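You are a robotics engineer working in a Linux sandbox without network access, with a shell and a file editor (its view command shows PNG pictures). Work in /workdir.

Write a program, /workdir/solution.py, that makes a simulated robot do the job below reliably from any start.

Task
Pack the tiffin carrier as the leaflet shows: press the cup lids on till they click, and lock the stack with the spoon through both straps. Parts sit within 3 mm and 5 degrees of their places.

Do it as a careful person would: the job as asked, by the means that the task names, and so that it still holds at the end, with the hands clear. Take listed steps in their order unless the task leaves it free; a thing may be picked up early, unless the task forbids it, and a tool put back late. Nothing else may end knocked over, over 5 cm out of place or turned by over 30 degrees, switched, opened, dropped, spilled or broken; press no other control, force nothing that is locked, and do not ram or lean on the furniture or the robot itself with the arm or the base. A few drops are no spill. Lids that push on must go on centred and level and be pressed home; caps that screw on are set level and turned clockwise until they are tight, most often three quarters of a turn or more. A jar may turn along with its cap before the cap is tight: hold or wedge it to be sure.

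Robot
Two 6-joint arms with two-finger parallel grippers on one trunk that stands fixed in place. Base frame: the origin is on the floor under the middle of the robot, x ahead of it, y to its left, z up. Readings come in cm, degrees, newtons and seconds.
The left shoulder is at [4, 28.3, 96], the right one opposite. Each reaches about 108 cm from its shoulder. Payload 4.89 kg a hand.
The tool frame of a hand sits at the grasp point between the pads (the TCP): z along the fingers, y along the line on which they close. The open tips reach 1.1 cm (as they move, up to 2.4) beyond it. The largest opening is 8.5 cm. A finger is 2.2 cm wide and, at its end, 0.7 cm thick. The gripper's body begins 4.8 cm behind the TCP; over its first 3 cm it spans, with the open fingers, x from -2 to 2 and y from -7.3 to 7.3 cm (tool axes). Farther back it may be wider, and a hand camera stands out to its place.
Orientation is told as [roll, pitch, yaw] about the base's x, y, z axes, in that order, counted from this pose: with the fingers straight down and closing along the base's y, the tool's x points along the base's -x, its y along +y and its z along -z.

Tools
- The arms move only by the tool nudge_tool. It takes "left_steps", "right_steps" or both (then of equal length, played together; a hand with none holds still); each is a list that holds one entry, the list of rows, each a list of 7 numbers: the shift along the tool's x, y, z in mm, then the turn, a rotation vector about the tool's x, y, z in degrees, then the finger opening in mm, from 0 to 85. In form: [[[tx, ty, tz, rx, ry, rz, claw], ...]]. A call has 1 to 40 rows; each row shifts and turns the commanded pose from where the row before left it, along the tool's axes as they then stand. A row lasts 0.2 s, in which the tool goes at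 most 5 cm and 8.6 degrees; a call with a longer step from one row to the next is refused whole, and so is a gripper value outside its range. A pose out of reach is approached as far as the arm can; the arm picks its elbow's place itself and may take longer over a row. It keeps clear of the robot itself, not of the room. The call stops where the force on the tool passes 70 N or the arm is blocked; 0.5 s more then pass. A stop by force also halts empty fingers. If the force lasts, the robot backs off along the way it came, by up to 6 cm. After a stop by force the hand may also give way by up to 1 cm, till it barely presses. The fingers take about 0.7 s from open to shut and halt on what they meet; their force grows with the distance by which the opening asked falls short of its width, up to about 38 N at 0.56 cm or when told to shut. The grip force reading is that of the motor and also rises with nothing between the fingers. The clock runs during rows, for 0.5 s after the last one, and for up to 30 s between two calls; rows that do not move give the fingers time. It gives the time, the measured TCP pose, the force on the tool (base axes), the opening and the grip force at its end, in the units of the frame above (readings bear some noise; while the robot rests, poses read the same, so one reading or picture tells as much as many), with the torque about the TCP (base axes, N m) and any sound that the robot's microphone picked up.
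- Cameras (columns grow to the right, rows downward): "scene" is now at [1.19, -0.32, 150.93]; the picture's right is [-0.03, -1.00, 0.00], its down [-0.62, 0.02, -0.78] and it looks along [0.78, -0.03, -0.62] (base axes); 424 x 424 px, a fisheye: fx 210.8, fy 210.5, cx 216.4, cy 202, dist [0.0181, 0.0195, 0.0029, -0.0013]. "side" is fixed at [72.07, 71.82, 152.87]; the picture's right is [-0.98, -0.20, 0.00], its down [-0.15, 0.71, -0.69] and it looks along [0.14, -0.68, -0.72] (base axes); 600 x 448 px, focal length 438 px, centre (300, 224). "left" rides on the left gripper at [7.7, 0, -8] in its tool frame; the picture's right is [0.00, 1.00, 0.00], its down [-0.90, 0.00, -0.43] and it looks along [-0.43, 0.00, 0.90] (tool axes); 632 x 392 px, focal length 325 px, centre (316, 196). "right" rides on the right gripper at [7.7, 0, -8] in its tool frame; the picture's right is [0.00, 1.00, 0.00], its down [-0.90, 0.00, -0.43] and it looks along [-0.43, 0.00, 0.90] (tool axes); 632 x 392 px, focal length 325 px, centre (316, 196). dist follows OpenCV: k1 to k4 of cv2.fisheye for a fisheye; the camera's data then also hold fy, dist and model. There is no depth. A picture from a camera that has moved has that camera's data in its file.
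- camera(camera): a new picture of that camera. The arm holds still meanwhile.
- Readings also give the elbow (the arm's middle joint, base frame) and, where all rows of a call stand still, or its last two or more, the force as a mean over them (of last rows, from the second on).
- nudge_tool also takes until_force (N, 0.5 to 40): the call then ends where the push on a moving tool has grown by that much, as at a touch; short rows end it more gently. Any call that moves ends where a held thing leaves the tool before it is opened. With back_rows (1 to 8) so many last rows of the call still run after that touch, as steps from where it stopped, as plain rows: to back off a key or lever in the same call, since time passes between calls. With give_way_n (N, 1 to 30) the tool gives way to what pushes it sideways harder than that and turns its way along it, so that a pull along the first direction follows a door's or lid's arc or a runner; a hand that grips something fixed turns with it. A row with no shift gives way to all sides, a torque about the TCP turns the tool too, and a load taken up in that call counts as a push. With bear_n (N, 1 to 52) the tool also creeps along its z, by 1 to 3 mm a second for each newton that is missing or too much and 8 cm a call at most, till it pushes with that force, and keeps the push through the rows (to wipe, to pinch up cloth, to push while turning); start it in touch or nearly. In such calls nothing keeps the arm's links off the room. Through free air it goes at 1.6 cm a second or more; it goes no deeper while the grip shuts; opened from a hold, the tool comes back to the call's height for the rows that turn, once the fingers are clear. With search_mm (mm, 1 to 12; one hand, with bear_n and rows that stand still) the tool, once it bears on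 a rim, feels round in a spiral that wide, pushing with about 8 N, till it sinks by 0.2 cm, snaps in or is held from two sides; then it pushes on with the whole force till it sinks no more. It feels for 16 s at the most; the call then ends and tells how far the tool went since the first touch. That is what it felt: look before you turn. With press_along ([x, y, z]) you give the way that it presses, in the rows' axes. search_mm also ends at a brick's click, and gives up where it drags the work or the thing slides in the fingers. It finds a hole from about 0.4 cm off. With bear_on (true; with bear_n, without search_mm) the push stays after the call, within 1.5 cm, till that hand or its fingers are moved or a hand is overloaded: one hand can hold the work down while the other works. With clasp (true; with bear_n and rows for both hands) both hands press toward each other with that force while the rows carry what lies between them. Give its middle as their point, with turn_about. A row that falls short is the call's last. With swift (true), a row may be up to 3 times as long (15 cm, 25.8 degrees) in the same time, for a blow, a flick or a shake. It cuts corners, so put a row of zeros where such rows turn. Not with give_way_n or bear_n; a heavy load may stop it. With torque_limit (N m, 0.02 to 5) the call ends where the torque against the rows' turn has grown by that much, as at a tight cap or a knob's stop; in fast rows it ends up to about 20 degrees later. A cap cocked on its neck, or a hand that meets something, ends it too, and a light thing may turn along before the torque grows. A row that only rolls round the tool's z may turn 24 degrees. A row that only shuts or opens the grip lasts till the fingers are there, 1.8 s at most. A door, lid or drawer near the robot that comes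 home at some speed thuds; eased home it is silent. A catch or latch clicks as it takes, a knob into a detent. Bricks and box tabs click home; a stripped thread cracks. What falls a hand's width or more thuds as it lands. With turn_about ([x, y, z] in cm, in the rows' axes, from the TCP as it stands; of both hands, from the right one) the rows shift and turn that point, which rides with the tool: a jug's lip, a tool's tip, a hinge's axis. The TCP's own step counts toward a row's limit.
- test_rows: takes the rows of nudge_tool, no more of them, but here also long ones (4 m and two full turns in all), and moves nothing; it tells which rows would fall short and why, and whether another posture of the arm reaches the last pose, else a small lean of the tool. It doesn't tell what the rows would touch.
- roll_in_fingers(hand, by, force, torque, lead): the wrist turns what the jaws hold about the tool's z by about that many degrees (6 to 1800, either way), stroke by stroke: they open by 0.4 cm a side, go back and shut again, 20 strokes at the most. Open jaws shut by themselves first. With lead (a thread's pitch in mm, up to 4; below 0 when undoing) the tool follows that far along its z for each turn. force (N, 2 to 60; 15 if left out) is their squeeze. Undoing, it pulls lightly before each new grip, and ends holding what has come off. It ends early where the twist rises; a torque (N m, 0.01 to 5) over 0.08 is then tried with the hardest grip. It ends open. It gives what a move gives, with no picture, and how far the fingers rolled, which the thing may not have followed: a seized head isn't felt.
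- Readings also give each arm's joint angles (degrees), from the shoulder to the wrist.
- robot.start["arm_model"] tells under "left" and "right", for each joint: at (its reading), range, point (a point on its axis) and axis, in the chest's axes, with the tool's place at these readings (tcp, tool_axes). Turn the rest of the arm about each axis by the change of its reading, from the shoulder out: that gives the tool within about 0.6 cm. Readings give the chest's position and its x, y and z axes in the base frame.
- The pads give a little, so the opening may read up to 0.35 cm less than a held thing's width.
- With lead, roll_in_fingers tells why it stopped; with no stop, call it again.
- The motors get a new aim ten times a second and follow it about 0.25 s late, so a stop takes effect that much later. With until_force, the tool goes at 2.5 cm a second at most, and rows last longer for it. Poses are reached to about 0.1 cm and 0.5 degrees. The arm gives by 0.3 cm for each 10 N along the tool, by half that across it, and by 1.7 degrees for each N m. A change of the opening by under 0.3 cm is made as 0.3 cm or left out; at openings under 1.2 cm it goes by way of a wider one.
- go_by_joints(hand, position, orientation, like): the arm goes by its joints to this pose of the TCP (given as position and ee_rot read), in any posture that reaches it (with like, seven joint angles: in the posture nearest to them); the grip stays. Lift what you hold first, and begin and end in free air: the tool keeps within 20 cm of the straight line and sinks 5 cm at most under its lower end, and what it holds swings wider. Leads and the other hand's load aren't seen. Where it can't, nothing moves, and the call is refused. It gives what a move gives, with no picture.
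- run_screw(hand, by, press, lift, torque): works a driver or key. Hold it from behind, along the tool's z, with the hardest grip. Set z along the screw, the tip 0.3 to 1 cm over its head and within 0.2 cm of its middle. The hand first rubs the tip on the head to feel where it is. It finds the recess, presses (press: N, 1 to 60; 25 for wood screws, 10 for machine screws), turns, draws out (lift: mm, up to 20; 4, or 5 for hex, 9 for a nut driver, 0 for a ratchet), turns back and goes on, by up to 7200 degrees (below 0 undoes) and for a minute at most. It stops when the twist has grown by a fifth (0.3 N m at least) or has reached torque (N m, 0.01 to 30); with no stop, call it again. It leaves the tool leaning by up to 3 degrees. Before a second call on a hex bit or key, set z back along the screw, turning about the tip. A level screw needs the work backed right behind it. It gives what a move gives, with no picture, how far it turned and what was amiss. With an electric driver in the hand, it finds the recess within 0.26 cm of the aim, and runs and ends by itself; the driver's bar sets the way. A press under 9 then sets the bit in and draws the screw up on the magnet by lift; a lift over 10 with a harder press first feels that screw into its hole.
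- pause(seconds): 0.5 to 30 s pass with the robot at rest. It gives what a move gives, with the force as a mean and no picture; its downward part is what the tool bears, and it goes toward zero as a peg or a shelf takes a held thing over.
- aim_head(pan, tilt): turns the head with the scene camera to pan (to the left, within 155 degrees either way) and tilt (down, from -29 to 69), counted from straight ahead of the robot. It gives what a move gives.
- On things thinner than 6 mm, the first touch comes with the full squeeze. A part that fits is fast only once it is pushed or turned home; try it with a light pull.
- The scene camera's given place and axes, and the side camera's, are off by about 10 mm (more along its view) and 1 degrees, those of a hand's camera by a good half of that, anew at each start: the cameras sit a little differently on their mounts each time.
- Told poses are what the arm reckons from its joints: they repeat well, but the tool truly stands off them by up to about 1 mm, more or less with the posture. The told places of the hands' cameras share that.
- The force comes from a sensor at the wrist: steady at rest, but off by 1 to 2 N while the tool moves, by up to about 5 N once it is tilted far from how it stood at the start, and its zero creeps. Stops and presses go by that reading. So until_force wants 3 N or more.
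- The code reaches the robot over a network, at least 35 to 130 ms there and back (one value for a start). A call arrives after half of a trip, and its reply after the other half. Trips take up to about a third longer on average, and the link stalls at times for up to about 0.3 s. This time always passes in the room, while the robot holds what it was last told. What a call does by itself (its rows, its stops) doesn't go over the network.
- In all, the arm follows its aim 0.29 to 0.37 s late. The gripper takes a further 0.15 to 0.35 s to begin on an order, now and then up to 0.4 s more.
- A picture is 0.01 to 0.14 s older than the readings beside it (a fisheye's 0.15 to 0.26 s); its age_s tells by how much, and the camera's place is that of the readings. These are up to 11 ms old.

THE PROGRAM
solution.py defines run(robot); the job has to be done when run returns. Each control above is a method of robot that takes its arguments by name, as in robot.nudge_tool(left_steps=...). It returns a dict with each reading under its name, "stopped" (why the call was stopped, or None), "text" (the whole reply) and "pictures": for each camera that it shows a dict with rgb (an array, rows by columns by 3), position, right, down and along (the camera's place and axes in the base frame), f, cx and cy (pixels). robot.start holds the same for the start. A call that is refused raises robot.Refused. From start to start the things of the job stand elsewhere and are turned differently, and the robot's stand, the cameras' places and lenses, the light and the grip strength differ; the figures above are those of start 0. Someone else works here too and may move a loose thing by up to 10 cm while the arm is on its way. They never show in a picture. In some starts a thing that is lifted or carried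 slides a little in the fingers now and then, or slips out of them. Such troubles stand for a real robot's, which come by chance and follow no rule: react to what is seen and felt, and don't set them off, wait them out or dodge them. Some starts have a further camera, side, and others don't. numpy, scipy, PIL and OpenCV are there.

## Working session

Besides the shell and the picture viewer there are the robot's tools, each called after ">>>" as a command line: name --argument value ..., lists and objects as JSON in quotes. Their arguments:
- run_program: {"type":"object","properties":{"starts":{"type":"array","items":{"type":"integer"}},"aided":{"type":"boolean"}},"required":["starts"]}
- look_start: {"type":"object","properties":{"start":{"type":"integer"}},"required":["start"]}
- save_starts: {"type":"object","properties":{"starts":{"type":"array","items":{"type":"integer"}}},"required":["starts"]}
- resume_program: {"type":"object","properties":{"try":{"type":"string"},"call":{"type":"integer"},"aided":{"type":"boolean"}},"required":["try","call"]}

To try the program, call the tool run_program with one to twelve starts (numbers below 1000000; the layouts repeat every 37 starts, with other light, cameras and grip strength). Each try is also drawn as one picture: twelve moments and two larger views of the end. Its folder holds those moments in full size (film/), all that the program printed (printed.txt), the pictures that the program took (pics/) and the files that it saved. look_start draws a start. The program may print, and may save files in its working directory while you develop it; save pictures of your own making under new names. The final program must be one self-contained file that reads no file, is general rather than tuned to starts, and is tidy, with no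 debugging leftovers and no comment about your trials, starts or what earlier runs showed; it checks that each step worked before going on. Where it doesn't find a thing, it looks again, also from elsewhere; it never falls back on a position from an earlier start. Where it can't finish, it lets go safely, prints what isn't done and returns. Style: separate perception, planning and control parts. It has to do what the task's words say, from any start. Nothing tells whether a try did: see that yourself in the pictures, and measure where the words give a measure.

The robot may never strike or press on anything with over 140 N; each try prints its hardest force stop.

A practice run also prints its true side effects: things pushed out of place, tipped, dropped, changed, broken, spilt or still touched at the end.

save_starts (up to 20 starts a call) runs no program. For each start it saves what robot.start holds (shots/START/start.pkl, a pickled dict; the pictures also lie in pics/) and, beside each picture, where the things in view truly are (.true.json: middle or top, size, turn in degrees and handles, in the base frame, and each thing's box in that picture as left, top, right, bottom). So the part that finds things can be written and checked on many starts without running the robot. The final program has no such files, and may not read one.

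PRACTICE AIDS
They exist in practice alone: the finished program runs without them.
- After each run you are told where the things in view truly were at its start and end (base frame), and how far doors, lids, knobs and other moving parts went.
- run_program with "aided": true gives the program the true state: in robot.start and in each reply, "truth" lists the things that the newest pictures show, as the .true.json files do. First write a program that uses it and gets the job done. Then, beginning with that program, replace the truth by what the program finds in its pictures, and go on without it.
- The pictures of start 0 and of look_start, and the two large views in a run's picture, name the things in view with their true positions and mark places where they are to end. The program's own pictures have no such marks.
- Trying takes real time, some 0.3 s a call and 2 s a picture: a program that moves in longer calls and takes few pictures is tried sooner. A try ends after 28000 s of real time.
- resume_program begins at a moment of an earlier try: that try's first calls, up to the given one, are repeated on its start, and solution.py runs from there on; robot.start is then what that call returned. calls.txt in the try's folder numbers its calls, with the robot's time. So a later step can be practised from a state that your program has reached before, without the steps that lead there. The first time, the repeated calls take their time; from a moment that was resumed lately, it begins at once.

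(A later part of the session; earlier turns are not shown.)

```bash
cd /workdir && cat src/p5_control*
```

```text
# ======================================================================================
# Control
# ======================================================================================

MOST_ROWS, STILL = 40, np.zeros(6)


class Setback(Exception):
    """Something went wrong that a fresh look and another try may put right."""


class NoWay(Setback):
    """The arm can't get to where it should go."""


def rows_through(poses):
    """Steps in mm and degrees from pose to pose. The robot works in tenths, so each makes up for the last."""
    rows, reached, units = [], poses[0], np.array([10, 10, 10, 1, 1, 1])
    for goal in poses[1:]:
        rows.append(np.round(units * step_of(inverse(reached) @ goal), 1))
        reached = nudged(reached, rows[-1] / units)
    return rows


class Arm:
    """One arm with its hand and camera. Poses are in the frame in which its pictures are told."""

    def __init__(self, robot, side):
        self.robot, self.side, self.lens = robot, side, Lens()
        self.claw = WIDE_OPEN  # the opening asked for
        self.held = None  # the part between the fingers, with its pose in the tool frame
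        self.as_taken = None  # that pose when the fingers closed
        self.least_width = 0.0  # below which the fingers have lost it
        self.way_out = []  # poses that lead back into free air
        self.bias = np.zeros(3)  # of the tool's reading against the camera's
        self.heard = ""
        self.read(robot.start)

    def read(self, reply):
        def own(name):
            return reply[f"{self.side}_{name}"]

        axes = Rotation.from_euler("xyz", own("ee_rot"), degrees=True).as_matrix() @ FINGERS_DOWN
        self.pose, self.width = pose(own("position") - self.bias, axes), own("gripper_width")
        self.force = np.array(reply.get(f"{self.side}_mean force", own("wrist_force")))
        self.grip_force = own("grip_force")
        self.heard += str(reply.get("heard", ""))

    @property
    def place(self):
        return place_of(self.pose)

    def short_of(self, seat):
        """How far the held part is out along the seat's x."""
        return place_of(inverse(seat) @ self.pose @ self.held.pose)[0]

    def slide(self):
        """How far the held part has slid at the fingertips since they closed on it."""
        tips = fingertip(self.width) * UP
        return norm(apply(self.held.pose @ inverse(self.as_taken), tips) - tips)

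    def look(self):
        """A new view, in which the held part is measured too."""
        picture = self.robot.camera(camera=self.side)["pictures"][self.side]
        self.lens.note(picture, shifted(self.pose, self.bias))
        view = View(picture, self.lens, self.width)
        self.bias += self.place - place_of(view.tool)
        self.pose = view.tool
        if self.held:
            view.held = seen_in_hand(self.held, view)
            self.held.pose = inverse(view.tool) @ view.held.pose
            if self.held.shape is DUMPLING and view.held.score < 0.35 and self.grip_is_slack():
                self.lose()
        return view

    def grip_is_slack(self):
        forces = []
        for _ in range(5):
            self.wait(1)
            forces.append(self.grip_force)
        return np.mean(forces) < 0.2

    def lose(self):
        name, self.held = self.held.shape.name, None
        raise Setback(f"the {name} slipped out of the fingers")

    def send(self, rows, **options):
        """Run rows of six numbers at the present opening. Gives the reason if they were cut short."""
        rows = [[*map(float, row), 10.0 * self.claw] for row in rows]
        reply = self.robot.nudge_tool(**{f"{self.side}_steps": [rows]}, **options)
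        self.read(reply)
        if self.held and self.width < self.least_width:
            self.lose()
        return reply["stopped"] or ""

    def go(self, corners, stride, turn, **options):
        """Go along straight legs. Tells whether a touch ended it.

        A soft part is at times reported lost while it is still held, so that alone ends nothing.
        """
        for corner in corners:
            for _ in range(10):
                rows = rows_through(path_through(self.side, [self.pose, corner], stride, turn))
                stop = self.send([*rows, STILL, STILL][:MOST_ROWS], **options)
                if (stop or len(rows) <= MOST_ROWS) and "left the tool" not in stop:
                    break
            if stop:
                return True
        return False

    def move(self, corners):
        """Go briskly through free air."""
        if self.go(corners, 3.0 if self.held else 4.5, 8.3) or norm(self.place - place_of(corners[-1])) > 1:
            raise NoWay("the arm was held up on its way")

    def feel(self, corners, force, stride):
        """Go slowly, up to a touch with this force. Tells whether there was one."""
        return self.go(corners, stride, 4 * stride + 1, until_force=force)

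    def creep(self, corners, force=6.0):
        """Go slowly where there is little room and nothing should be touched."""
        if self.feel(corners, force, 0.5):
            raise Setback("the hand touched something")

    def wait(self, rows=3):
        self.send([STILL] * rows)

    def set_claw(self, opening):
        if opening != self.claw:
            self.claw = opening
            self.wait(1)

    def take_hold(self, part, grip, grasp):
        """Close the fingers, gently if the part is soft, and check that it is between them."""
        opening = self.claw
        for stop in grip.squeeze + np.array([0.75, 0.35]):
            if grip.squeeze and stop < self.claw - 0.3:
                self.set_claw(stop)
        self.set_claw(grip.squeeze)
        for _ in range(4):
            self.wait(2)
            if abs(self.width - grip.width) < 0.27:
                break
        else:
            self.set_claw(opening)
            raise Setback(f"the fingers didn't close on the {part.shape.name}")
        self.as_taken, self.least_width = inverse(grasp), 0.0 if grip.squeeze else self.width - 0.2
        self.held = replace(part, pose=self.as_taken)

    def let_go(self):
        """Gives the part that was held, at the pose where it was let go."""
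        part, self.held = replace(self.held, pose=self.pose @ self.held.pose), None
        self.set_claw(GRIPS[part.shape].release)
        self.wait(2)
        return part

    def lower(self, goal, rim=0.0):
        """Feel the held part down, with care at the height of a rim that it may catch on.

        Tells how far above the goal it came to rest.
        """
        def height():
            return self.place[2] - place_of(goal)[2]

        quick, slow, free = (5.0, 0.4), (4.0, 0.08), self.force[2]
        stages = [(height(), *quick), *([(rim + 0.4, *quick), (rim - 0.5, *slow)] if rim else []), (0.9, *quick),
                  (0.0, 3.0, 0.08) if self.held.shape is DUMPLING else (-0.5, *slow)]
        for level, force, stride in stages:
            if level <= height():
                if self.feel([shifted(goal, level * UP)], force, stride) or self.force[2] > free + 1.5:
                    break
        return height()

    def press_till_snap(self):
        """Push straight down, harder each time. Tells whether a snap was heard."""
        for force in (22.0, 28.0, 34.0):
            self.feel([shifted(self.pose, -1.9 * UP)], force, 0.05)
            if "snap" in self.heard:
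                return True
        return False

    def withdraw(self):
        """Back out into free air the way the hand came."""
        while self.way_out:
            if place_of(self.way_out[0])[2] > self.place[2] - 0.5:
                self.creep(self.way_out[:1], force=9.0)
            self.way_out.pop(0)
```

```bash
cd /workdir && cat src/p6_job*
```

```text
# ======================================================================================
# The job
# ======================================================================================

class Unfinished(Exception):
    """The job can't go on."""


PARKED = {"left": pose([42, 40, 108], FINGERS_DOWN), "right": pose([42, -40, 108], FINGERS_DOWN)}
ATTEMPTS = 10
CLOSE_ENOUGH = 0.65  # share of the allowed error above which a part is put right


class Job:
    def __init__(self, robot):
        self.robot = robot
        self.arms = {side: Arm(robot, side) for side in ARM_BASE}
        self.ready = []  # the sides whose cameras are calibrated
        self.busy = None  # the arm that moved last
        self.scene = None
        self.doubtful = []  # spots that need another look
        self.origin = None  # the pose from which a part was last picked up
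        self.stack_views = []  # of the stack as it is now; none if it has been touched since
        self.stack_lost = False

    # ---- moving about

    def travel(self, arm, goal, opening=None):
        """Take the hand through free air, with the other one out of its way."""
        for other in self.arms.values():
            if other is not arm and norm(other.place - place_of(PARKED[other.side])) > 2:
                self.route(other, PARKED[other.side], WIDE_OPEN)
        self.route(arm, goal, opening)

    def route(self, arm, goal, opening):
        self.busy = arm
        arm.withdraw()
        corners = plan_route(Space(self.scene, arm.side), arm.pose, goal, max(arm.width, opening or 0), arm.held)
        if corners is None:
            raise NoWay("there is no clear way")
        if opening is not None:
            arm.claw = opening
        arm.move(corners)

    def nearest_arm(self, point):
        return self.arms[min(self.ready, key=lambda side: norm(point - ARM_BASE[side]))]

    def look_round(self, arm, target, distance, rolls):
        """Views of the target from several sides."""
        if posture(arm.side, arm.pose).roll * (rolls[-1] - rolls[0]) > 0:
            rolls = rolls[::-1]
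        opening, views = None if arm.held else WIDE_OPEN, []
        for roll in rolls:
            tool = plan_view(Space(self.scene, arm.side), target, distance, roll, opening or arm.width, arm.held)
            if tool is not None:
                with contextlib.suppress(NoWay):
                    self.travel(arm, tool, opening)
                    views.append(arm.look())
        if len(views) < 2:
            raise NoWay("the camera can't get there")
        return views

    # ---- finding the parts

    def locate_boards(self):
        pictures = [picture for name, picture in self.robot.start["pictures"].items() if name != "side"]
        for pan in (0, 40, -40, None):
            boards = find_boards(pictures)
            if min(board.score for board in boards) > 0.1:
                return boards
            if pan is not None:
                self.robot.aim_head(pan=pan, tilt=42)
                pictures.append(self.robot.camera(camera="scene")["pictures"]["scene"])
        raise Unfinished("the boards with the parts can't be seen")

    def survey(self):
        """Look over both boards and the gap between them, and calibrate the cameras on the way."""
        self.scene = scene = Scene(self.locate_boards())
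        self.origin = scene.table
        gap_views = []
        for board, shapes, half_size in zip(scene.boards, (SMALL_PARTS, TINS), (32, 36)):
            arm = self.arms[min(ARM_BASE, key=lambda side: norm(board.place - ARM_BASE[side]))]
            views = self.look_round(arm, board.middle, half_size + 6, range(-150, 151, 60))
            way = np.sign(posture(arm.side, arm.pose).roll)
            views += self.look_round(arm, place_of(scene.table), half_size + 6, (80 * way, -20 * way))
            gap_views += views[-2:]
            if arm.side not in self.ready:
                calibrate_by_pads(views)
                calibrate_by_board(views, board)
                plain = [shape for shape in shapes if shape in (CUP, HANDLE, *TINS)]
                calibrate(views, find_parts(plain, views, board.pose, half_size, tolerance=1.5))
            found = find_parts(shapes, views, board.pose, half_size, scene.loose, [board])
            if arm.side not in self.ready:
                calibrate(views, [part for part in found if part.shape is not DUMPLING], 0.2)
                self.ready.append(arm.side)
            scene.loose += found
            for part in found:
                self.follow(part, views, leeway(part.shape), 0.2)
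            for seen in find_parts([board.shape], views, board.pose, 24, height=2):
                board.pose = level_pose([*seen.place[:2], TABLE_HEIGHT], yaw_of(seen.pose))
        scene.loose += find_parts([FRAME], gap_views, scene.table, 26, scene.parts())

    def look_over(self, spot, turn):
        """Check the parts round a spot on the table, and look there for those that are missing."""
        scene = self.scene
        centre = level_pose([*spot[:2], TABLE_HEIGHT], yaw_of(scene.table))
        views = self.look_round(self.nearest_arm(spot), place_of(centre), 34, np.arange(-140, 141, 70) + turn)
        for part in [part for part in scene.loose if norm((part.place - spot)[:2]) < 14]:
            if not self.follow(part, views, leeway(part.shape)):
                scene.remove(part)
        if scene.missing():
            scene.loose += find_parts(scene.missing(), views, centre, 22, scene.parts(), scene.boards)

    def look_inside(self):
        """Look for the missing parts in the open top of the stack."""
        scene = self.scene
        floor = scene.stack.pose @ pose(place_of(scene.waiting()[0].seat)[2] * UP)
        known = [part for part in scene.parts() if part.shape in (CLOSED_CUP, *scene.missing())]
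        finds = find_parts(scene.missing(), self.stack_views, floor, 8, known, [scene.stack], tolerance=3, in_tin=True)
        scene.loose += [part for part in finds if scene.in_stack(part.place)]

    def search(self):
        """Look at the doubtful spots, and then all over the table while a part is missing."""
        scene = self.scene
        while self.doubtful:
            self.look_over(self.doubtful.pop(), 0)
        everywhere = [apply(scene.table, [x, y, 0]) for y in (-42, -22, 0, 22, 42) for x in (-7, 7)]
        everywhere.sort(key=lambda spot: norm(spot - place_of(self.origin)))
        for number, spot in enumerate([place_of(self.origin), *everywhere]):
            if scene.missing():
                with contextlib.suppress(NoWay):
                    self.look_over(spot, 3 * number)
            if scene.missing() and scene.stack and number == 0:
                self.look_inside()
            self.clear_stack()
        if scene.missing():
            raise Unfinished(f"the {scene.missing()[0].name} can't be found")

    def follow(self, part, views, freedom, slack=0.5):
        """Refine a part's pose from the views; tells whether they bear it out."""
        others = self.scene.parts(without=part)
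        seen = fit(part, views, freedom, others, slack)
        if distance_between(seen, part) > 2 * slack:
            seen = fit(seen, views, freedom, others, slack)
        if seen.score < part.shape.least_score - 0.07 or part.shape is DUMPLING and not looks_right(seen, views):
            return False
        level = settled(seen, self.scene.rest_heights(seen))
        if level:
            seen = fit(level, views, leeway(part.shape, height=0.001, tilt=0.01), others, slack=0.2)
        part.pose, part.score = seen.pose, seen.score
        return True

    def measure_stack(self, views, yaw):
        """The stack as the views show it, turned by about this much at most."""
        stack = self.scene.stack
        seen = fit(stack, views, [1.0, 1.0, 0.3, 0.01, 0.01, yaw], self.scene.parts(without=stack))
        if seen.score < 0.33:
            self.stack_lost = True
            raise Setback("the carrier isn't where it was")
        return seen

    def find_stack(self):
        """Look for a stack that has been moved. If it is still the bare frame, that is to be set up anew."""
        scene = self.scene
        views = self.look_round(self.busy, scene.stack.middle, 34, range(-140, 141, 70))
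        finds = find_parts([scene.stack.shape], views, scene.stack.pose, 14, height=scene.stack.shape.height)
        if not finds:
            raise Setback("the carrier can't be found")
        scene.move_stack(finds[0])
        self.stack_lost = False
        if scene.done == [FOOTING] and not scene.packed:
            scene.loose, scene.stack, scene.done = [*scene.loose, scene.stack], None, []

    def inspect(self):
        """Measure the stack and what lies open in it."""
        scene = self.scene
        top = max((part.middle[2] for part in scene.packed.values()), default=scene.stack.middle[2])
        views = self.look_round(self.busy, np.append(scene.stack.place[:2], top), 26, (-115, 0, 115))
        scene.move_stack(self.measure_stack(views, yaw=10.0))
        for part in list(scene.packed.values()):
            if not self.follow(part, views, leeway(part.shape)):
                scene.remove(part)
        handle = scene.packed.get(CROWN)
        if handle and misfit(handle, scene.seat_of(CROWN)) < 2.5:  # it hides the straps that it sits on
            seen = handle.pose
            scene.move_stack(replace(scene.stack, pose=level_pose(scene.stack.place, yaw_of(seen))))
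            handle.pose = seen
        self.stack_views = views

    def take_stock(self):
        """Free the hands and make sure where everything is."""
        if self.stack_lost:
            self.find_stack()
        self.free_hands()
        if self.scene.stack and not self.stack_views:
            self.inspect()
        self.search()
        for part in self.scene.loose:
            if part.shape in FALLEN:
                self.stand_up(part)
                raise Setback(f"the {part.shape.kind.name} had fallen over")

    # ---- handling

    def grasp(self, part, plan):
        """Close the fingers on the part, after two looks at it on the way."""
        arm, grip, scene = self.arms[plan.side], GRIPS[part.shape], self.scene
        inside, views, self.stack_views = scene.in_stack(part.place), [], []
        freedom = leeway(part.shape, height=0.1, tilt=0.7)
        for stop in (0, 1, 2):
            way = way_to(scene, part.shape, part.pose, plan.grasp)
            if stop == 0:
                self.travel(arm, way[0], scene.opening_for(part))
            else:
                arm.way_out = way[stop - 1::-1]
                arm.creep([way[stop]])
            if stop < 2:
                views.append(arm.look())
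                if not (self.follow(replace(part), views[-1:], freedom) and self.follow(part, views, freedom)):
                    if part in scene.loose:
                        scene.remove(part)
                    raise Setback(f"the {part.shape.name} isn't where it was")
        self.origin = part.pose
        arm.take_hold(part, grip, plan.grasp)
        scene.remove(part)
        if not inside:
            arm.way_out = arm.way_out[:1]
        return arm

    def bring(self, arm, target):
        """Carry the held part to just before target(), a pose that is measured anew on the way."""
        def way():
            return way_to(self.scene, arm.held.shape, target(), inverse(arm.held.pose))

        inside = self.scene.in_stack(place_of(target()))
        self.travel(arm, way()[0 if inside else 1])
        views = [arm.look()]
        if inside:
            if arm.slide() > 0.7:
                raise Setback(f"the {arm.held.shape.name} has slid in the fingers")
            self.scene.move_stack(self.measure_stack(views, yaw=0.1))
            self.enter(arm, *way()[:2])
            self.scene.move_stack(self.measure_stack([*views, arm.look()], yaw=0.1))
        arm.way_out = way()[1::-1]

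    def enter(self, arm, outer, near):
        """Go down between the straps; where the part lands on one of them, try a little to the side."""
        for aside in (0, 0.2, -0.2, 0.35, -0.35):
            offset = aside * self.scene.stack.pose[:3, 0]
            arm.way_out = [shifted(outer, offset)]
            arm.creep(arm.way_out)
            if not arm.feel([shifted(near, offset)], 5.0, 0.25):
                return
        raise Setback(f"the {arm.held.shape.name} won't go in between the straps")

    def seat(self, arm, target):
        """Set the held part on its seat; where it comes to rest too high, try a little to the side."""
        def lowered(offset):
            goal = shifted(target @ inverse(arm.held.pose), self.scene.stack.pose[:3, :2] @ offset)
            return arm.lower(goal, seating.rim)

        seating, heights = SEATINGS.get(arm.held.shape, Seating([(0, 0)])), []
        for offset in seating.offsets:
            heights.append(lowered(offset))
            if heights[-1] < max(seating.too_high, min(heights[0] - 0.3, 0.8)):
                return
            arm.creep([shifted(arm.pose, max(0.35, seating.rim + 0.8 - heights[-1]) * UP)])
            before = arm.held.pose
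            arm.look()
            if tilt_of(inverse(before) @ arm.held.pose) > 10:
                raise Setback(f"the {arm.held.shape.name} has swung in the fingers")
        if min(heights) > 0.8:
            raise Setback(f"the {arm.held.shape.name} won't go down")
        lowered(seating.offsets[np.argmin(heights)])

    def put(self, arm, target):
        """Set the held part down at a pose on the table and take the hand away. Gives the part."""
        self.bring(arm, lambda: target)
        arm.lower(target @ inverse(arm.held.pose))
        part = arm.let_go()
        arm.withdraw()
        return part

    def set_down(self, arm, spots):
        """Put the held part at the first of these poses that the hand can get to."""
        for in_hand, spot in itertools.product((arm.held.pose, arm.as_taken), spots):
            arm.held.pose = in_hand
            turn = plan_turn(self.scene, arm.side, arm.held, spot)
            if turn is not None:
                return self.scene.loose.append(self.put(arm, spot @ turned(UP, turn)))
        raise Unfinished(f"there is no free place for the {arm.held.shape.name}")

    def free_hands(self):
        """Put a held part back where it came from, if it lay level on the table there, or else near by."""
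        for arm in self.arms.values():
            arm.withdraw()
            if arm.held:
                spots, place = free_spots(self.scene, arm.held, self.origin), place_of(self.origin)
                if tilt_of(self.origin) < 1 and place[2] < TABLE_HEIGHT + 3 and not self.scene.in_stack(place):
                    spots.insert(0, self.origin)
                self.set_down(arm, spots)
                self.doubtful.append(self.scene.loose[-1].place)

    def shift(self, part, spots):
        """Stand a part level on the first of these spots that it can be taken to."""
        for number, spot in enumerate(spots):
            plan = plan_transfer(self.scene, self.ready, part, spot)
            if plan:
                return self.set_down(self.grasp(part, plan), spots[number:])
        self.scene.remove(part)
        self.origin = part.pose
        raise Setback(f"the hands can't get at the {part.shape.name}")

    def stand_up(self, part):
        """Turn a fallen part toward upright and leave it to be found anew; or take it to where there is room."""
        plan = plan_righting(self.scene, self.ready, part)
        if plan is None:
            return self.shift(part, free_spots(self.scene, part, self.scene.table))
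        transfer, target = plan
        self.origin = self.put(self.grasp(part, transfer), target).pose

    def clear_stack(self):
        """Take out what has dropped into the stack, unless it lies about where it belongs."""
        scene = self.scene
        for part in [part for part in scene.loose if scene.in_stack(part.place)]:
            if part.shape not in (SPOON, *FALLEN) and not scene.adopt(part):
                self.shift(part, free_spots(scene, part, part.pose))
                raise Setback(f"the {part.shape.name} had dropped into the carrier")

    def fetch(self, step, offset=np.eye(4)):
        """Bring a part for the step to just before its seat, or a pose off it. Gives the arm and that pose."""
        def target():
            return scene.seat_of(step) @ offset @ turned(UP, plan.turn)

        scene = self.scene
        for part in scene.candidates(step):
            plan = plan_transfer(scene, self.ready, part, scene.seat_of(step) @ offset)
            if plan:
                arm = self.grasp(part, plan)
                self.bring(arm, target)
                return arm, target()
        part = scene.candidates(step)[0]
        self.shift(part, free_spots(scene, part, part.pose))
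        raise Setback(f"the {part.shape.name} had to be put where it can be gripped")

    def loosen(self, step):
        """Hold a tin that sits badly level over its seat. Lifted right out, it might catch on the straps."""
        scene, tin = self.scene, self.scene.packed[step]
        target = level_pose(place_of(scene.seat_of(step)), yaw_of(tin.pose))
        plan = plan_transfer(scene, self.ready, tin, target, turns=[0])
        if plan is None:
            raise Setback(f"the hands can't get at the {tin.shape.name}")
        arm = self.grasp(tin, plan)
        arm.way_out = way_to(scene, tin.shape, target, plan.grasp)[1::-1]
        arm.creep([shifted(target, (tin.place[2] + 1 - place_of(target)[2]) * UP) @ plan.grasp], force=9.0)
        arm.look()
        return arm, target

    def thread(self, arm, seat, start, end, enough):
        """Slide the held spoon from `start` to `end` short of its seat; tells how far short it stays.

        Where it butts before it is in far enough, it is drawn back and aimed a little differently.
        """
        def at(short):
            return [threading_pose(seat, arm.held, short, *aim)]

        aim, aims, obstacle = np.zeros(2), [], np.inf
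        while True:
            arm.feel(at(start), 4.0, 0.25)
            arm.way_out, free = at(LINED_UP), arm.force
            for short in steps(start, end, 2.6)[1:]:
                if arm.feel(at(short), 3.0, 0.07) or (arm.force - free) @ seat[:3, 0] > 2.5:
                    break
            short = arm.short_of(seat)
            if short < obstacle - 1.2:
                obstacle, aims = short, list(aim + AIMS[1:])
            if short < enough or not aims:
                return short
            aim, start = aims.pop(0), obstacle + 1.1

    def leave_spoon(self, arm, step):
        """Let go of the spoon where it is in the straps."""
        arm.way_out = way_to(self.scene, arm.held.shape, arm.pose @ arm.held.pose, inverse(arm.held.pose))[1::-1]
        self.scene.packed[step] = replace(arm.let_go(), shape=THREADED_SPOON)

    # ---- the steps

    def set_up_frame(self, step):
        """Stand the frame near its site, well within reach. If there is no room for it, make some."""
        scene, frame = self.scene, self.scene.candidates(step)[0]
        spots = free_spots(scene, frame, scene.site)
        if not spots:
            others = [part for part in scene.loose if part is not frame]
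            nearest = min(others, key=lambda part: norm(part.surface - place_of(scene.site)).min())
            return self.shift(nearest, free_spots(scene, nearest, nearest.pose))
        self.shift(frame, spots)
        scene.stack = Part(FRAME, level_pose([*scene.loose.pop().place[:2], TABLE_HEIGHT], yaw_of(scene.site)))
        scene.done.append(step)

    def install(self, step):
        arm, target = self.loosen(step) if step.shape in TINS and step in self.scene.packed else self.fetch(step)
        self.seat(arm, target)
        self.scene.packed[step] = arm.let_go()

    def close_cup(self, step):
        """Press the lid on. That may shift the cup, so lift it by the lid and set it on its seat again."""
        scene = self.scene
        arm, target = self.fetch(step)
        arm.heard = ""
        self.seat(arm, target)
        if not arm.press_till_snap():
            raise Setback("the lid didn't click")
        scene.done.append(step)
        seat = scene.seat_of(step.cup)
        aside = (place_of(arm.pose @ arm.held.pose) - place_of(seat)) * (X + Y)
        arm.as_taken = inverse(arm.pose) @ shifted(seat, aside)
        arm.held = replace(scene.packed.pop(step.cup), shape=CLOSED_CUP, pose=arm.as_taken)
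        arm.creep([shifted(arm.pose, 0.6 * UP)], force=9.0)
        self.seat(arm, seat)
        scene.packed[step.cup] = arm.let_go()

    def start_spoon(self, step):
        """Take the spoon by its stem and thread it till the fingers touch the near strap."""
        arm, target = self.fetch(step, pose(LINED_UP * X))
        arm.creep([target @ inverse(arm.held.pose)])
        arm.look()
        seat = self.scene.seat_of(step)
        if not PAST_TOUCH < self.thread(arm, seat, LINED_UP, PAST_TOUCH - 0.3, THROUGH) < THROUGH + 0.8:
            jammed = arm.feel(arm.way_out, 3.5, 0.15) and arm.short_of(seat) < LINED_UP / 2
            if not jammed:
                raise Setback("the spoon didn't go into the straps")
        self.leave_spoon(arm, step)

    def finish_spoon(self, step):
        """Take the spoon by its bowl and slide it home. If it sags, its tip has missed the far strap."""
        scene, found, seat = self.scene, self.scene.candidates(step)[0], self.scene.seat_of(step)
        scene.remove(found)
        scene.packed[step] = spoon = replace(found, shape=THREADED_SPOON)
        plan = plan_transfer(scene, self.ready, spoon, seat)
        if plan is None:
            raise Setback("the hands can't get at the spoon")
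        arm = self.grasp(spoon, plan)
        along = apply(inverse(spoon.pose), found.place)[0]  # as seen from all round, better than by two looks
        arm.held.pose = arm.held.pose @ pose(along * X)
        try:
            back = THROUGH + 1.5 - arm.short_of(seat)
            if tilt_of(found.pose) > 4 and back > 0:
                arm.feel([shifted(arm.pose, back * found.pose[:3, 0])], 3.5, 0.15)
            self.thread(arm, seat, arm.short_of(seat), 0, PAST_TOUCH)
        finally:
            scene.packed[step] = spoon
            if arm.held:
                self.leave_spoon(arm, step)

    def lock(self, step):
        def threaded():
            return self.scene.candidates(step)[0].place[2] > TABLE_HEIGHT + 10

        if not threaded():
            self.start_spoon(step)
            self.take_stock()
        if threaded():
            self.finish_spoon(step)

    def is_done(self, step, tries):
        """A part that has been put right several times may be farther off, and so may a cup that is still open."""
        if step not in self.scene.packed:
            return step in self.scene.done
        part = self.scene.packed[step]
        allowed = CLOSE_ENOUGH + 0.15 * max(tries - 1, 0) + 0.5 * (part.shape is CUP)
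        return misfit(part, self.scene.seat_of(step)) < allowed

    def complete(self, tier):
        """Work at a group of steps till the pictures show that all of them are done."""
        methods = {FRAME: self.set_up_frame, LID: self.close_cup, SPOON: self.lock}
        tries = dict.fromkeys(tier, 0)
        for _ in range(ATTEMPTS + 2 * len(tier)):
            try:
                self.take_stock()
                step = next((step for step in tier if not self.is_done(step, tries[step])), None)
                if step is None:
                    return self.scene.finish(tier)
                tries[step] += 1
                methods.get(step.shape, self.install)(step)
            except Setback as setback:
                print(f"Setback: {setback}.")
                self.doubtful = [self.busy.place]
        raise Unfinished("too many tries have failed")

    def do(self):
        self.survey()
        for tier in TIERS:
            self.complete(tier)

    def leave(self):
        """Put down what is held, straight below the hand if there is no better place, and take both hands clear."""
        for _ in range(3):
            with contextlib.suppress(Setback, Unfinished):
                self.free_hands()
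        for arm in self.arms.values():
            with contextlib.suppress(Setback):
                if arm.held:
                    arm.way_out = [arm.pose]
                    arm.feel([shifted(arm.pose, (TABLE_HEIGHT - arm.place[2]) * UP)], 3.5, 0.25)
                    arm.let_go()
                self.route(arm, PARKED[arm.side], WIDE_OPEN)


def run(robot):
    job = Job(robot)
    try:
        job.do()
        print("The carrier is packed and locked.")
    except (Setback, Unfinished, robot.Refused) as trouble:
        done = job.scene.done if job.scene else []
        print(f"Stopped: {trouble}. Not done:", ", ".join(step.name for step in STEPS if step not in done))
    if job.scene:
        for step in job.scene.askew:
            print(f"The {step.name} seems to be more than 3 mm or 5 degrees off its place.")
        job.leave()
```

```bash
cd /workdir && cat src/p3_perception*
```

```text
# ======================================================================================
# Perception
# ======================================================================================

def told_pose(picture):
    axes = np.array([picture[key] for key in ("right", "down", "along")]).T
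    return pose(picture["position"], Rotation.from_matrix(axes).as_matrix())


class Lens:
    """Where a hand's camera sits on the hand."""

    def __init__(self):
        self.told_mount, self.count = MOUNT, 0  # as the robot tells it, averaged over the pictures
        self.correction = np.eye(4)  # from MOUNT to where it truly is

    def note(self, picture, tool):
        self.count += 1
        self.told_mount = between(self.told_mount, inverse(tool) @ told_pose(picture), 1 / self.count)


class View:
    """A picture of a hand's camera, with its edges."""

    def __init__(self, picture, lens, width):
        self.told, self.lens, self.width = told_pose(picture), lens, width
        self.held = None  # the part between the fingers, which hides what is behind it
        self.rgb = np.float32(picture["rgb"])
        self.focal = picture["f"]
        self.centre = np.array([picture["cx"], picture["cy"]]) - 0.5
        self.gradient = gradient_tensor(self.rgb)
        self.mask_fingers()

    @property
    def tool(self):
        return self.told @ inverse(self.lens.told_mount)

    @property
    def camera(self):
        return self.tool @ MOUNT @ self.lens.correction

    def cast(self):
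        """The colour that grey has in this picture, as the fingers show it."""
        fingers = self.rgb[cv2.dilate(self.free, np.ones((25, 25), np.uint8)) == 0] + 4
        return np.median(fingers / fingers[:, 1:2], axis=0)

    def pixels(self, local):
        return self.centre + self.focal * local[..., :2] / np.maximum(local[..., 2:], 0.5)

    def project(self, points):
        return self.pixels(apply(inverse(self.camera), points))

    def mask_fingers(self):
        free = np.ones(self.rgb.shape[:2], np.uint8)
        for (low, high), sign in itertools.product(finger_boxes(self.width), (-1, 1)):
            corners = np.maximum(grid(*zip(low, high)).reshape(-1, 3), [-9, self.width / 2, -9]) * [1, sign, 1]
            hull = cv2.convexHull(np.int32(self.project(apply(self.tool, corners))))
            cv2.fillConvexPoly(free, hull, 0)
        self.free = cv2.erode(free, np.ones((7, 7), np.uint8), borderValue=0)

    def shows(self, points, blockers=()):
        """Which of the points are in the picture, with nothing in front of them."""
        local = apply(inverse(self.camera), points)
        seen = (local[:, 2] > 2) & (sample(self.free, self.pixels(local)[None], cv2.INTER_NEAREST)[0] > 0)
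        eye = place_of(self.camera)
        sight = unit(points.mean(0) - eye)
        spread = norm(points - points.mean(0)).max()
        for part in blockers:
            if norm(np.cross(part.middle - eye, sight)) < part.shape.size + spread:
                seen &= ~part.hides(eye, points)
        return seen


def sample(image, pixels, interpolation=cv2.INTER_LINEAR):
    return cv2.remap(image, np.float32(pixels), None, interpolation)


def gradient_tensor(rgb):
    """Squared colour gradient (xx, xy, yy), scaled so that 1 is a faint but real edge."""
    smooth = cv2.GaussianBlur(np.sqrt(rgb + 10), (0, 0), 0.8)
    gx, gy = (cv2.Scharr(smooth, cv2.CV_32F, *order) / 32 for order in ((1, 0), (0, 1)))
    tensor = np.stack([(gx * gx).sum(2), (gx * gy).sum(2), (gy * gy).sum(2)], -1)
    grain = np.median(tensor[::3, ::3, 0] + tensor[::3, ::3, 2])
    return tensor / np.float32(6 * grain + (0.008 * smooth.mean()) ** 2)


def edge_points(samples, eye):
    """Where the samples of an edge are when they are seen from the eye."""
    points, directions, radii = samples[:, :3], samples[:, 3:6], samples[:, 6:]
    towards = eye - points
    towards = towards - directions * (towards * directions).sum(1, keepdims=True)
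    sine = np.minimum(radii / (norm(towards)[:, None] + 1e-9), 0.99)
    towards = unit(towards)
    return points + radii * (sine * towards + np.sqrt(1 - sine ** 2) * np.cross(directions, towards))


@dataclass
class Matches:
    """Edge samples, each with the edge in the picture that lies nearest to it."""
    points: np.ndarray
    slopes: np.ndarray  # pixels across the edge for each cm that the point moves
    offsets: np.ndarray  # pixels to the picture's edge
    weights: np.ndarray
    quality: np.ndarray

    def jacobian(self, T):
        """How the offsets shrink with a shift along and a turn about the axes of T."""
        slopes = self.slopes @ T[:3, :3]
        return np.hstack([slopes, np.radians(np.cross(apply(inverse(T), self.points), slopes))])


def match_edges(view, samples, slack):
    """Search across each sample, about as far as slack (cm), for an edge that runs its way."""
    camera = view.camera
    points = edge_points(samples, place_of(camera))
    local = apply(inverse(camera), points)
    scale = view.focal / np.maximum(local[:, 2], 2)
    normals = unit(np.cross(local, samples[:, 3:6] @ camera[:3, :3])[:, :2])
    spread = np.maximum(slack * scale, 1.0)[:, None]
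    reach = int(min(2.5 * spread.max(), 45)) + 2
    across = np.arange(-reach, reach + 1.0)
    tensor = sample(view.gradient, view.pixels(local)[:, None] + across[:, None] * normals[:, None])
    nx, ny = normals[:, :1], normals[:, 1:]
    energy = nx * nx * tensor[..., 0] + 2 * nx * ny * tensor[..., 1] + ny * ny * tensor[..., 2]
    strength = np.sqrt(np.maximum(energy, 0))
    before, here, after = strength[:, :-2], strength[:, 1:-1], strength[:, 2:]
    parallel = np.clip(4 * (energy / (tensor[..., 0] + tensor[..., 2] + 1e-6))[:, 1:-1] - 2.8, 0, 1)
    evidence = (here >= before) * (here > after) * parallel * here ** 2 / (here ** 2 + 1)
    offsets = across[1:-1] + np.clip((after - before) / (4 * here - 2 * before - 2 * after + 1e-6), -1, 1)
    weights = evidence * np.exp(-0.5 * (offsets / spread) ** 2)
    offsets = (weights * offsets).sum(1) / (weights.sum(1) + 1e-9)
    quality = weights.max(1)
    depthwise = -(normals * local[:, :2]).sum(1) / np.maximum(local[:, 2], 2)
    slopes = scale[:, None] * np.column_stack([normals, depthwise]) @ camera[:3, :3].T
    return Matches(points, slopes, offsets, quality / (4 * spread[:, 0] ** 2), quality)


def visible_samples(part, view, others=()):
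    """Which samples of a part's edges the view shows."""
    samples = moved(part.pose, part.shape.edges)
    eye = place_of(view.camera)
    points = edge_points(samples, eye)
    end_on = norm(np.cross(unit(points - eye), samples[:, 3:6])) < 0.25
    return view.shows(points, [part, *others, *filter(None, [view.held])]) & ~end_on


def leeway(shape, across=2.0, height=2.0, tilt=20.0, yaw=20.0):
    """How far a fit may stray from its first guess, along and about the part's own axes."""
    roll = 0.01 if shape in (THREADED_SPOON, LYING_CUP) else tilt
    return np.array([across, across, height, roll, tilt, yaw if shape.period else 0.01])


def fit(part, views, freedom, others=(), slack=0.4, pivot=np.eye(4)):
    """The part at the pose near its present one that best suits the edges in the views.

    The freedom counts along and about the axes of pivot, a pose in the part's own frame.
    """
    part = replace(part)
    guess, stiffness = part.pose @ pivot, np.diag(np.asarray(freedom, float) ** -2)
    schedule = np.geomspace(slack, 0.06, 4 + int(2 * np.log2(slack / 0.06)))
    for round_, spread in enumerate(schedule):
        if round_ in (0, len(schedule) // 2):
            seen = [(view, visible_samples(part, view, others)) for view in views]
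            seen = [(view, chosen) for view, chosen in seen if chosen.sum() >= 8]
        samples, here = moved(part.pose, part.shape.edges), part.pose @ pivot
        matches = [match_edges(view, samples[chosen], spread) for view, chosen in seen]
        normal, pull = stiffness.copy(), stiffness @ step_of(inverse(here) @ guess)
        for match in matches:
            J = match.jacobian(here)
            weighted = J.T * match.weights * max(1.0, spread / 0.1) ** 2
            normal += weighted @ J
            pull += weighted @ match.offsets
        part.pose = nudged(here, np.linalg.solve(normal, pull)) @ inverse(pivot)
    count = sum(len(match.quality) for match in matches)
    part.score = sum(match.quality.sum() for match in matches) / (count + 10)
    return part


def distance_between(a, b):
    """The farthest that a point of one pose of a part is from the same point of another."""
    return norm(a.surface - b.surface).max()


def settled(part, heights):
    """The part laid level at one of these heights, if it lies nearly so; else None."""
    levels = [replace(part, pose=shifted(aligned(part.pose, UP), (z - part.place[2]) * UP)) for z in heights]
    tolerance = 0.8 if part.shape is DUMPLING else 0.45  # its soft outline tells its height less well
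    return next((level for level in levels if distance_between(level, part) < tolerance), None)


def seen_in_hand(held, view):
    """The held part as the view shows it. It may have swung between the pads, or slid down."""
    pads = pose((fingertip(view.width) - 0.5) * UP)

    def tried(freedom, swing=0.0, slide=0.0):
        in_tool = pads @ pose(slide * UP) @ turned(Y, swing) @ inverse(pads) @ held.pose
        return fit(replace(held, pose=view.tool @ in_tool), [view], freedom,
                   slack=0.3, pivot=inverse(in_tool) @ pads)

    def loosely(swing, slide):
        return tried([0.4, 0.1, 0.6 if slide else 0.001, 2.0, 5.0, 3.0], swing, slide)

    unmoved = replace(held, pose=view.tool @ held.pose)
    if held.shape is DUMPLING:  # too round to be measured from one side, but the score tells whether it is there
        return replace(unmoved, score=max(loosely(0, slide).score for slide in (0, 0.5)))
    slim = held.shape is SPOON  # so that a small swing or slide can't be told from none
    slides = (0,) if slim else (0, 0.5, 1.0)
    steady = tried([0.3, 0.1, 0.001, 0.01, 0.01, 3.0])
    slid = max((loosely(0, slide) for slide in slides), key=lambda part: part.score)
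    if slid.score < 0.45:
        others = [loosely(swing, slide) for slide in slides for swing in range(-30, 31, 6)]
        slid = max([slid, *others], key=lambda part: part.score + 0.1 * (part is slid))
    if distance_between(slid, steady) > (1.1 if slim else 0.3) and slid.score > max(steady.score + 0.08, 0.4):
        return slid
    return steady if steady.score > 0.3 else unmoved


def pad_matches(view, slack):
    return match_edges(view, moved(view.tool, pad_edges(view.width)[0]), slack)


def calibrate_by_pads(views):
    """Find the camera's place on the hand from the pads, which stand still in all its views."""
    brightness = np.mean([np.log(view.rgb.sum(2) + 10) for view in views], axis=0)
    samples, brighter = (array[::3] for array in pad_edges(views[0].width))
    sides = [apply(inverse(MOUNT), samples[:, :3] + sign * brighter) for sign in (1, -1)]
    shifts = grid(*[steps(-2.0, 2.0, 0.08)] * 2, steps(-4.0, 4.0, 0.1)).reshape(-1, 3)
    contrast = []
    for some in np.array_split(shifts, 16):
        light, dark = (sample(brightness, views[0].pixels(side - some[:, None])) for side in sides)
        contrast.append((np.clip(light - dark, -0.4, 0.4) * (np.minimum(light, dark) > 0)).mean(1))
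    views[0].lens.correction = pose(shifts[np.concatenate(contrast).argmax()])
    calibrate(views, [], slack=0.12)


def calibrate_by_board(views, board):
    """Swing the lens round the pads till the views agree best on the edges in the board's plane."""
    def agreement(correction):
        lens.correction = correction
        seen = np.array([sample(image, view.project(cells)) for image, view in zip(edges, views)])
        return (seen.sum(0) ** 2 - (seen ** 2).sum(0)).mean()

    lens, cells = views[0].lens, apply(board.pose, grid(*[steps(-19, 19, 0.35)] * 2, [BOARD_THICKNESS])[:, :, 0])
    strengths = [view.free * np.minimum(view.gradient[..., 0] + view.gradient[..., 2], 6) for view in views]
    edges = [cv2.GaussianBlur(image, (0, 0), 1.5) - cv2.GaussianBlur(image, (0, 0), 6) for image in strengths]
    pads = pose(apply(inverse(MOUNT @ lens.correction), np.zeros(3)))
    swings = grid(*[steps(-2.4, 2.4, 0.3)] * 2, [0]).reshape(-1, 3)
    lens.correction = max([lens.correction @ pads @ pose(axes=rotation(swing)) @ inverse(pads) for swing in swings],
                          key=agreement)


def calibrate(views, parts, slack=0.5):
    """Adjust the lens of the views till they agree on the pads and on the parts."""
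    lens = views[0].lens
    stiffness = np.diag(np.repeat([1.0, 0.7 if parts else 0.01], 3) ** -2)
    for spread in np.geomspace(slack, 0.06, 9):
        parts = [fit(part, views, leeway(part.shape), slack=spread) for part in parts]
        normal, pull = stiffness.copy(), stiffness @ step_of(lens.correction)
        for view in views:
            match = pad_matches(view, min(spread, 0.1))
            J = match.jacobian(view.camera)
            weighted = J.T * match.quality / (2 * len(views))
            normal += weighted @ J
            pull += weighted @ match.offsets
        for part in parts:
            joint, joint_pull = np.diag([*np.zeros(6), *leeway(part.shape) ** -2]), np.zeros(12)
            for view in views:
                chosen = visible_samples(part, view)
                if chosen.sum() >= 8:
                    match = match_edges(view, moved(part.pose, part.shape.edges[chosen]), spread)
                    J = np.hstack([match.jacobian(view.camera), match.jacobian(part.pose)])
                    joint += J.T * match.weights @ J
                    joint_pull += J.T * match.weights @ match.offsets
            coupling = joint[:6, 6:] @ np.linalg.inv(joint[6:, 6:])
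            normal += joint[:6, :6] - coupling @ joint[6:, :6]
            pull += joint_pull[:6] - coupling @ joint_pull[6:]
        lens.correction = nudged(lens.correction, -np.linalg.solve(normal, pull))
        for view in views:
            view.mask_fingers()


class EdgeVolume:
    """The edges of several views, traced back into a block of space over the table."""

    CELL = 0.3

    def __init__(self, views, centre, half_size, height):
        self.count = int(half_size / self.CELL)
        self.origin = centre @ pose([-self.count * self.CELL, -self.count * self.CELL, 0])
        side, levels = 2 * self.count + 1, int(height / self.CELL) + 2
        total = np.zeros((levels, side, side, 7), np.float32)
        for view in views:
            forms = self.edge_forms(view, 0.25 * view.focal / norm(place_of(view.camera) - place_of(centre)))
            to_camera = inverse(view.camera) @ self.origin
            pinhole = np.array([[view.focal, 0, view.centre[0]], [0, view.focal, view.centre[1]], [0, 0, 1]])
            for level in range(levels):
                cells = np.column_stack([to_camera[:3, 1] * self.CELL, to_camera[:3, 0] * self.CELL,
                                         apply(to_camera, level * self.CELL * UP)])
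                total[level] += cv2.warpPerspective(forms, pinhole @ cells, (side, side),
                                                    flags=cv2.INTER_NEAREST | cv2.WARP_INVERSE_MAP)
        forms = total[..., :6] / np.maximum(total[..., 6:], min(3, len(views)))
        self.forms = np.ascontiguousarray(np.moveaxis(forms, -1, 1))

    def edge_forms(self, view, blur):
        """For each pixel, a quadratic form that is high for a direction along the edge seen there."""
        xx, xy, yy = np.moveaxis(view.gradient, -1, 0)
        energy, angle = np.hypot(xx - yy, 2 * xy), np.arctan2(2 * xy, xx - yy) / 2
        size = 100 * np.sqrt(np.minimum(energy, 9e4))
        thin = cv2.Canny(np.int16(size * np.cos(angle)), np.int16(size * np.sin(angle)), 40, 40, L2gradient=True)
        v, u = np.nonzero(thin * view.free)
        rays = np.column_stack([(np.column_stack([u, v]) - view.centre) / view.focal, np.ones(len(u))])
        across = unit(np.cross(rays, heading(np.degrees(angle[v, u]) + 90)))
        along = unit(np.cross(across, rays))
        axes = view.camera[:3, :3].T @ self.origin[:3, :3]
        strength = 2.5 * blur * energy[v, u] / (energy[v, u] + 1)
        forms = np.zeros((*thin.shape, 7), np.float32)
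        forms[v, u, :6] = strength[:, None] * (self.products(along @ axes) - self.products(across @ axes))
        forms = cv2.GaussianBlur(forms, (0, 0), blur)
        forms[..., 6] = view.free
        return forms

    @staticmethod
    def products(v):
        return v[:, [0, 1, 2, 0, 0, 1]] * v[:, [0, 1, 2, 1, 2, 2]] * [1, 1, 1, 2 ** 0.5, 2 ** 0.5, 2 ** 0.5]

    def sweep(self, shape, stance):
        """How well the shape's top edges match at each cell, if it stands like this over the cell.

        A round shape has to match in all directions, so that straight edges don't pass for it.
        """
        samples, eye = moved(stance, shape.edges), 1000 * UP
        points = edge_points(samples, eye)
        cells = np.round(points / self.CELL).astype(int)
        usable = ~Part(shape, stance).hides(eye, points) & (abs(samples[:, 5]) < 0.8)
        chosen = np.nonzero(usable & (cells[:, 2] >= 0) & (cells[:, 2] < len(self.forms)))[0]
        chosen = chosen[::len(chosen) // 40 + 1]
        ways = np.degrees(np.arctan2(samples[chosen, 4], samples[chosen, 3])) % 180
        groups = [chosen] if shape.period else [chosen[ways // 60 == k] for k in range(3)]
        return np.min([self.mean_form(cells[group], samples[group, 3:6]) for group in groups if len(group)], axis=0)

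    def mean_form(self, offsets, directions):
        """For each cell of the floor, how well edges at these offsets from it run in these directions."""
        side = 2 * self.count + 1
        score = np.zeros((side, side), np.float32)
        for (i, j, level), factors in zip(offsets, self.products(directions)):
            target = score[max(0, -i):side - max(0, i), max(0, -j):side - max(0, j)]
            for form, factor in zip(self.forms[level], np.float32(factors)):
                if abs(factor) > 0.1:
                    target += factor * form[max(0, i):side + min(0, i), max(0, j):side + min(0, j)]
        return score / len(offsets)

    def guesses(self, shape, stances, count, known):
        """The most likely poses of the shape, each at a different spot and none on a known part."""
        scores = np.array([self.sweep(shape, stance) for stance in stances])
        best, found = scores.max(0), []
        for part in known:
            plan = apply(inverse(self.origin) @ part.pose, part.shape.surface)[:, 1::-1] / self.CELL
            cv2.fillConvexPoly(best, cv2.convexHull(np.int32(plan)), -1.0)
        for _ in range(count):
            i, j = np.unravel_index(best.argmax(), best.shape)
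            T = shifted(stances[scores[:, i, j].argmax()], self.CELL * np.array([i, j, 0]))
            for doubt in (np.eye(4), *shape.doubts):
                cv2.circle(best, np.int32(place_of(T @ doubt)[1::-1] / self.CELL + 0.5), int(1.2 / self.CELL), -1.0, -1)
            found.append(self.origin @ T)
        return found


def stances_of(shape):
    """The ways in which the shape may lie level, hang over a board's edge, and be caught on a tin's rim."""
    def grounded(T):
        return shifted(T, -apply(T, shape.surface)[:, 2].min() * UP)

    yaws = np.arange(0, shape.period, 50 / shape.radius) if shape.period else [0]
    return ([level_pose(height * UP, yaw) for height in shape.rests for yaw in yaws],
            [grounded(turned(heading(way), lean) @ turned(UP, yaw))
             for lean in shape.leans for way in range(0, 360, 45) for yaw in yaws],
            [grounded(turned(UP, yaw) @ turned(X, tilt)) for tilt in shape.hangs for yaw in range(0, 360, 9)])


def overlap(a, b):
    """The share of the smaller part's plan that the other part covers."""
    plans = [set(map(tuple, np.round(part.surface[:, :2]))) for part in (a, b)]
    return len(plans[0] & plans[1]) / min(map(len, plans))


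def patch_colour(part, views):
    """The colour of the part's top, or None if no view shows it."""
    points = apply(part.pose, part.shape.patch[:, :3])
    colours = np.vstack([(sample(view.rgb, view.project(points)[None])[0, view.shows(points, [part])] + 4) / view.cast
                         for view in views])
    return np.median(colours, axis=0) if len(colours) else None


def looks_right(part, views):
    """Food must be coloured and steel must be grey."""
    if part.shape.patch is None:
        return True
    colour = patch_colour(part, views)
    if colour is None:
        return False
    return (np.log(colour.max() / colour.min()) > 0.36) == part.shape.food


def refined(shape, guess, views, known):
    """The part that a rough guess leads to."""
    def support(T):
        return sum(match_edges(view, moved(T, shape.edges), 0.3).quality.sum() for view in views)

    part = Part(shape, guess)
    if shape.doubts:
        part = fit(part, views, leeway(shape, tilt=0.01), known, slack=0.5)
        part.pose = max((part.pose @ doubt for doubt in shape.doubts), key=support)
    ways_round = [part.pose @ turned(UP, yaw) for yaw in ((0, 180) if shape is LYING_CUP else (0,))]
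    return max((fit(Part(shape, T), views, leeway(shape), known, slack=0.5) for T in ways_round),
               key=lambda part: part.score)


def could_rest(part, floor, props, tolerance):
    """Whether the part stands on the floor or a board, and has one of the props to lean on if it leans."""
    lowest, tilt = part.surface[:, 2].min() - floor, tilt_of(part.pose)
    propped = any(norm(prop.surface - part.middle).min() < part.shape.size + 3 for prop in props)
    steepest = max([0, *part.shape.leans, *part.shape.hangs]) * propped + 20
    return min(abs(lowest - np.array([0, *part.shape.rests]))) < tolerance and tilt < steepest


def find_parts(wanted, views, centre, half_size, known=(), props=(), tolerance=0.5, height=9, in_tin=False):
    """Look for the wanted shapes within half_size of centre, a pose on the table top.

    The plain cases are taken first. What is missing then is sought in the space that is left,
    also fallen over, or leaning on a known part or one of the props.
    """
    volume = EdgeVolume(views, centre, half_size, height)
    found, missing = [], list(wanted)
    for thorough in (False, True):
        candidates = []
        for shape in [*dict.fromkeys(missing), *(shape for shape in FALLEN if thorough and shape.kind in missing)]:
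            count = missing.count(shape) + (7 if thorough else 3)
            least = shape.least_score if thorough else max(shape.least_score, 0.55)
            for stances in filter(None, stances_of(shape)[:1 + thorough * (1 + in_tin)]):
                for guess in volume.guesses(shape, stances, count, [*known, *found]):
                    part = refined(shape, guess, views, [*known, *found])
                    stable = could_rest(part, place_of(centre)[2], [*props, *known, *found], tolerance)
                    if part.score > least and stable and looks_right(part, views):
                        candidates.append(part)
        for part in sorted(candidates, key=lambda part: (part.shape is DUMPLING, -part.score)):
            if part.shape.kind in missing and all(overlap(part, other) < 0.3 for other in [*known, *found]):
                found.append(part)
                missing.remove(part.shape.kind)
    for cup in (part for part in found if part.shape is CUP):
        red, green, _ = patch_colour(cup, views)
        cup.redness = np.log(red / green)
    return found


def colours_at(picture, points):
    """What any camera's picture shows at these points, and whether they are in the picture."""
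    local = apply(inverse(told_pose(picture)), points)
    if "dist" in picture:
        radius = norm(local[..., :2]) + 1e-9
        angle = np.arctan2(radius, local[..., 2])
        scale = angle * np.polyval([*picture["dist"][::-1], 1], angle ** 2) / radius
    else:
        scale = 1 / np.maximum(local[..., 2], 1e-3)
    focal = np.array([picture["f"], picture.get("fy", picture["f"])])
    pixels = focal * scale[..., None] * local[..., :2] + [picture["cx"] - 0.5, picture["cy"] - 0.5]
    inside = (pixels >= 0) & (pixels < np.array(picture["rgb"].shape[1::-1]) - 1)
    return sample(np.float32(picture["rgb"]), pixels), inside.all(-1) & (local[..., 2] > 0)


def warmth_at(pictures, points):
    """From -1 for blue to 1 for the colour of wood."""
    total, count = 0.0, 0.0
    for picture in pictures:
        rgb, seen = colours_at(picture, points)
        total += seen * np.clip(2 * np.log((rgb[..., 0] + 8) / (rgb[..., 2] + 8)), -1, 1)
        count += seen
    return np.float32(total / np.maximum(count, 1))


def best_match(pictures, poses, span, pattern):
    """The score and the pose, within span of one of the poses, at which a warmth pattern fits best."""
    spans = [np.arange(-span - size // 2, span + size // 2 + 1) for size in pattern.shape]
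    cells, results = grid(*spans, [0])[:, :, 0], []
    for T in poses:
        scores = cv2.matchTemplate(warmth_at(pictures, apply(T, cells)), np.float32(pattern), cv2.TM_CCORR)
        i, j = np.unravel_index(scores.argmax(), scores.shape)
        results.append((scores.max() / abs(pattern).sum(), T @ pose([i - span, j - span, 0])))
    return max(results, key=lambda result: result[0])


def find_boards(pictures):
    """The two wooden boards, right one first, as parts with a score."""
    x, y = np.moveaxis(abs(grid(np.arange(-19, 20), np.arange(-54, 55))), -1, 0)
    pair = np.where(np.maximum(x, abs(y - BOARD_SPACING / 2)) <= BOARD_SIZE / 2, 1.0, -1.0)
    single = np.where(np.maximum(x, y) <= BOARD_SIZE / 2, 0.6, -1.0)[:, 35:-35]
    ahead = pose([80, 0, TABLE_HEIGHT + BOARD_THICKNESS])
    _, middle = best_match(pictures, [turned(UP, yaw) @ ahead for yaw in range(-90, 91, 3)], 45, pair)
    boards = []
    for shape, offset in zip(BOARDS, (-BOARD_SPACING / 2, BOARD_SPACING / 2)):
        poses = [middle @ level_pose(offset * Y, yaw) for yaw in range(-12, 13)]
        score, top = best_match(pictures, poses, 7, single)
        boards.append(Part(shape, shifted(top, -BOARD_THICKNESS * UP), score))
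    return boards
```

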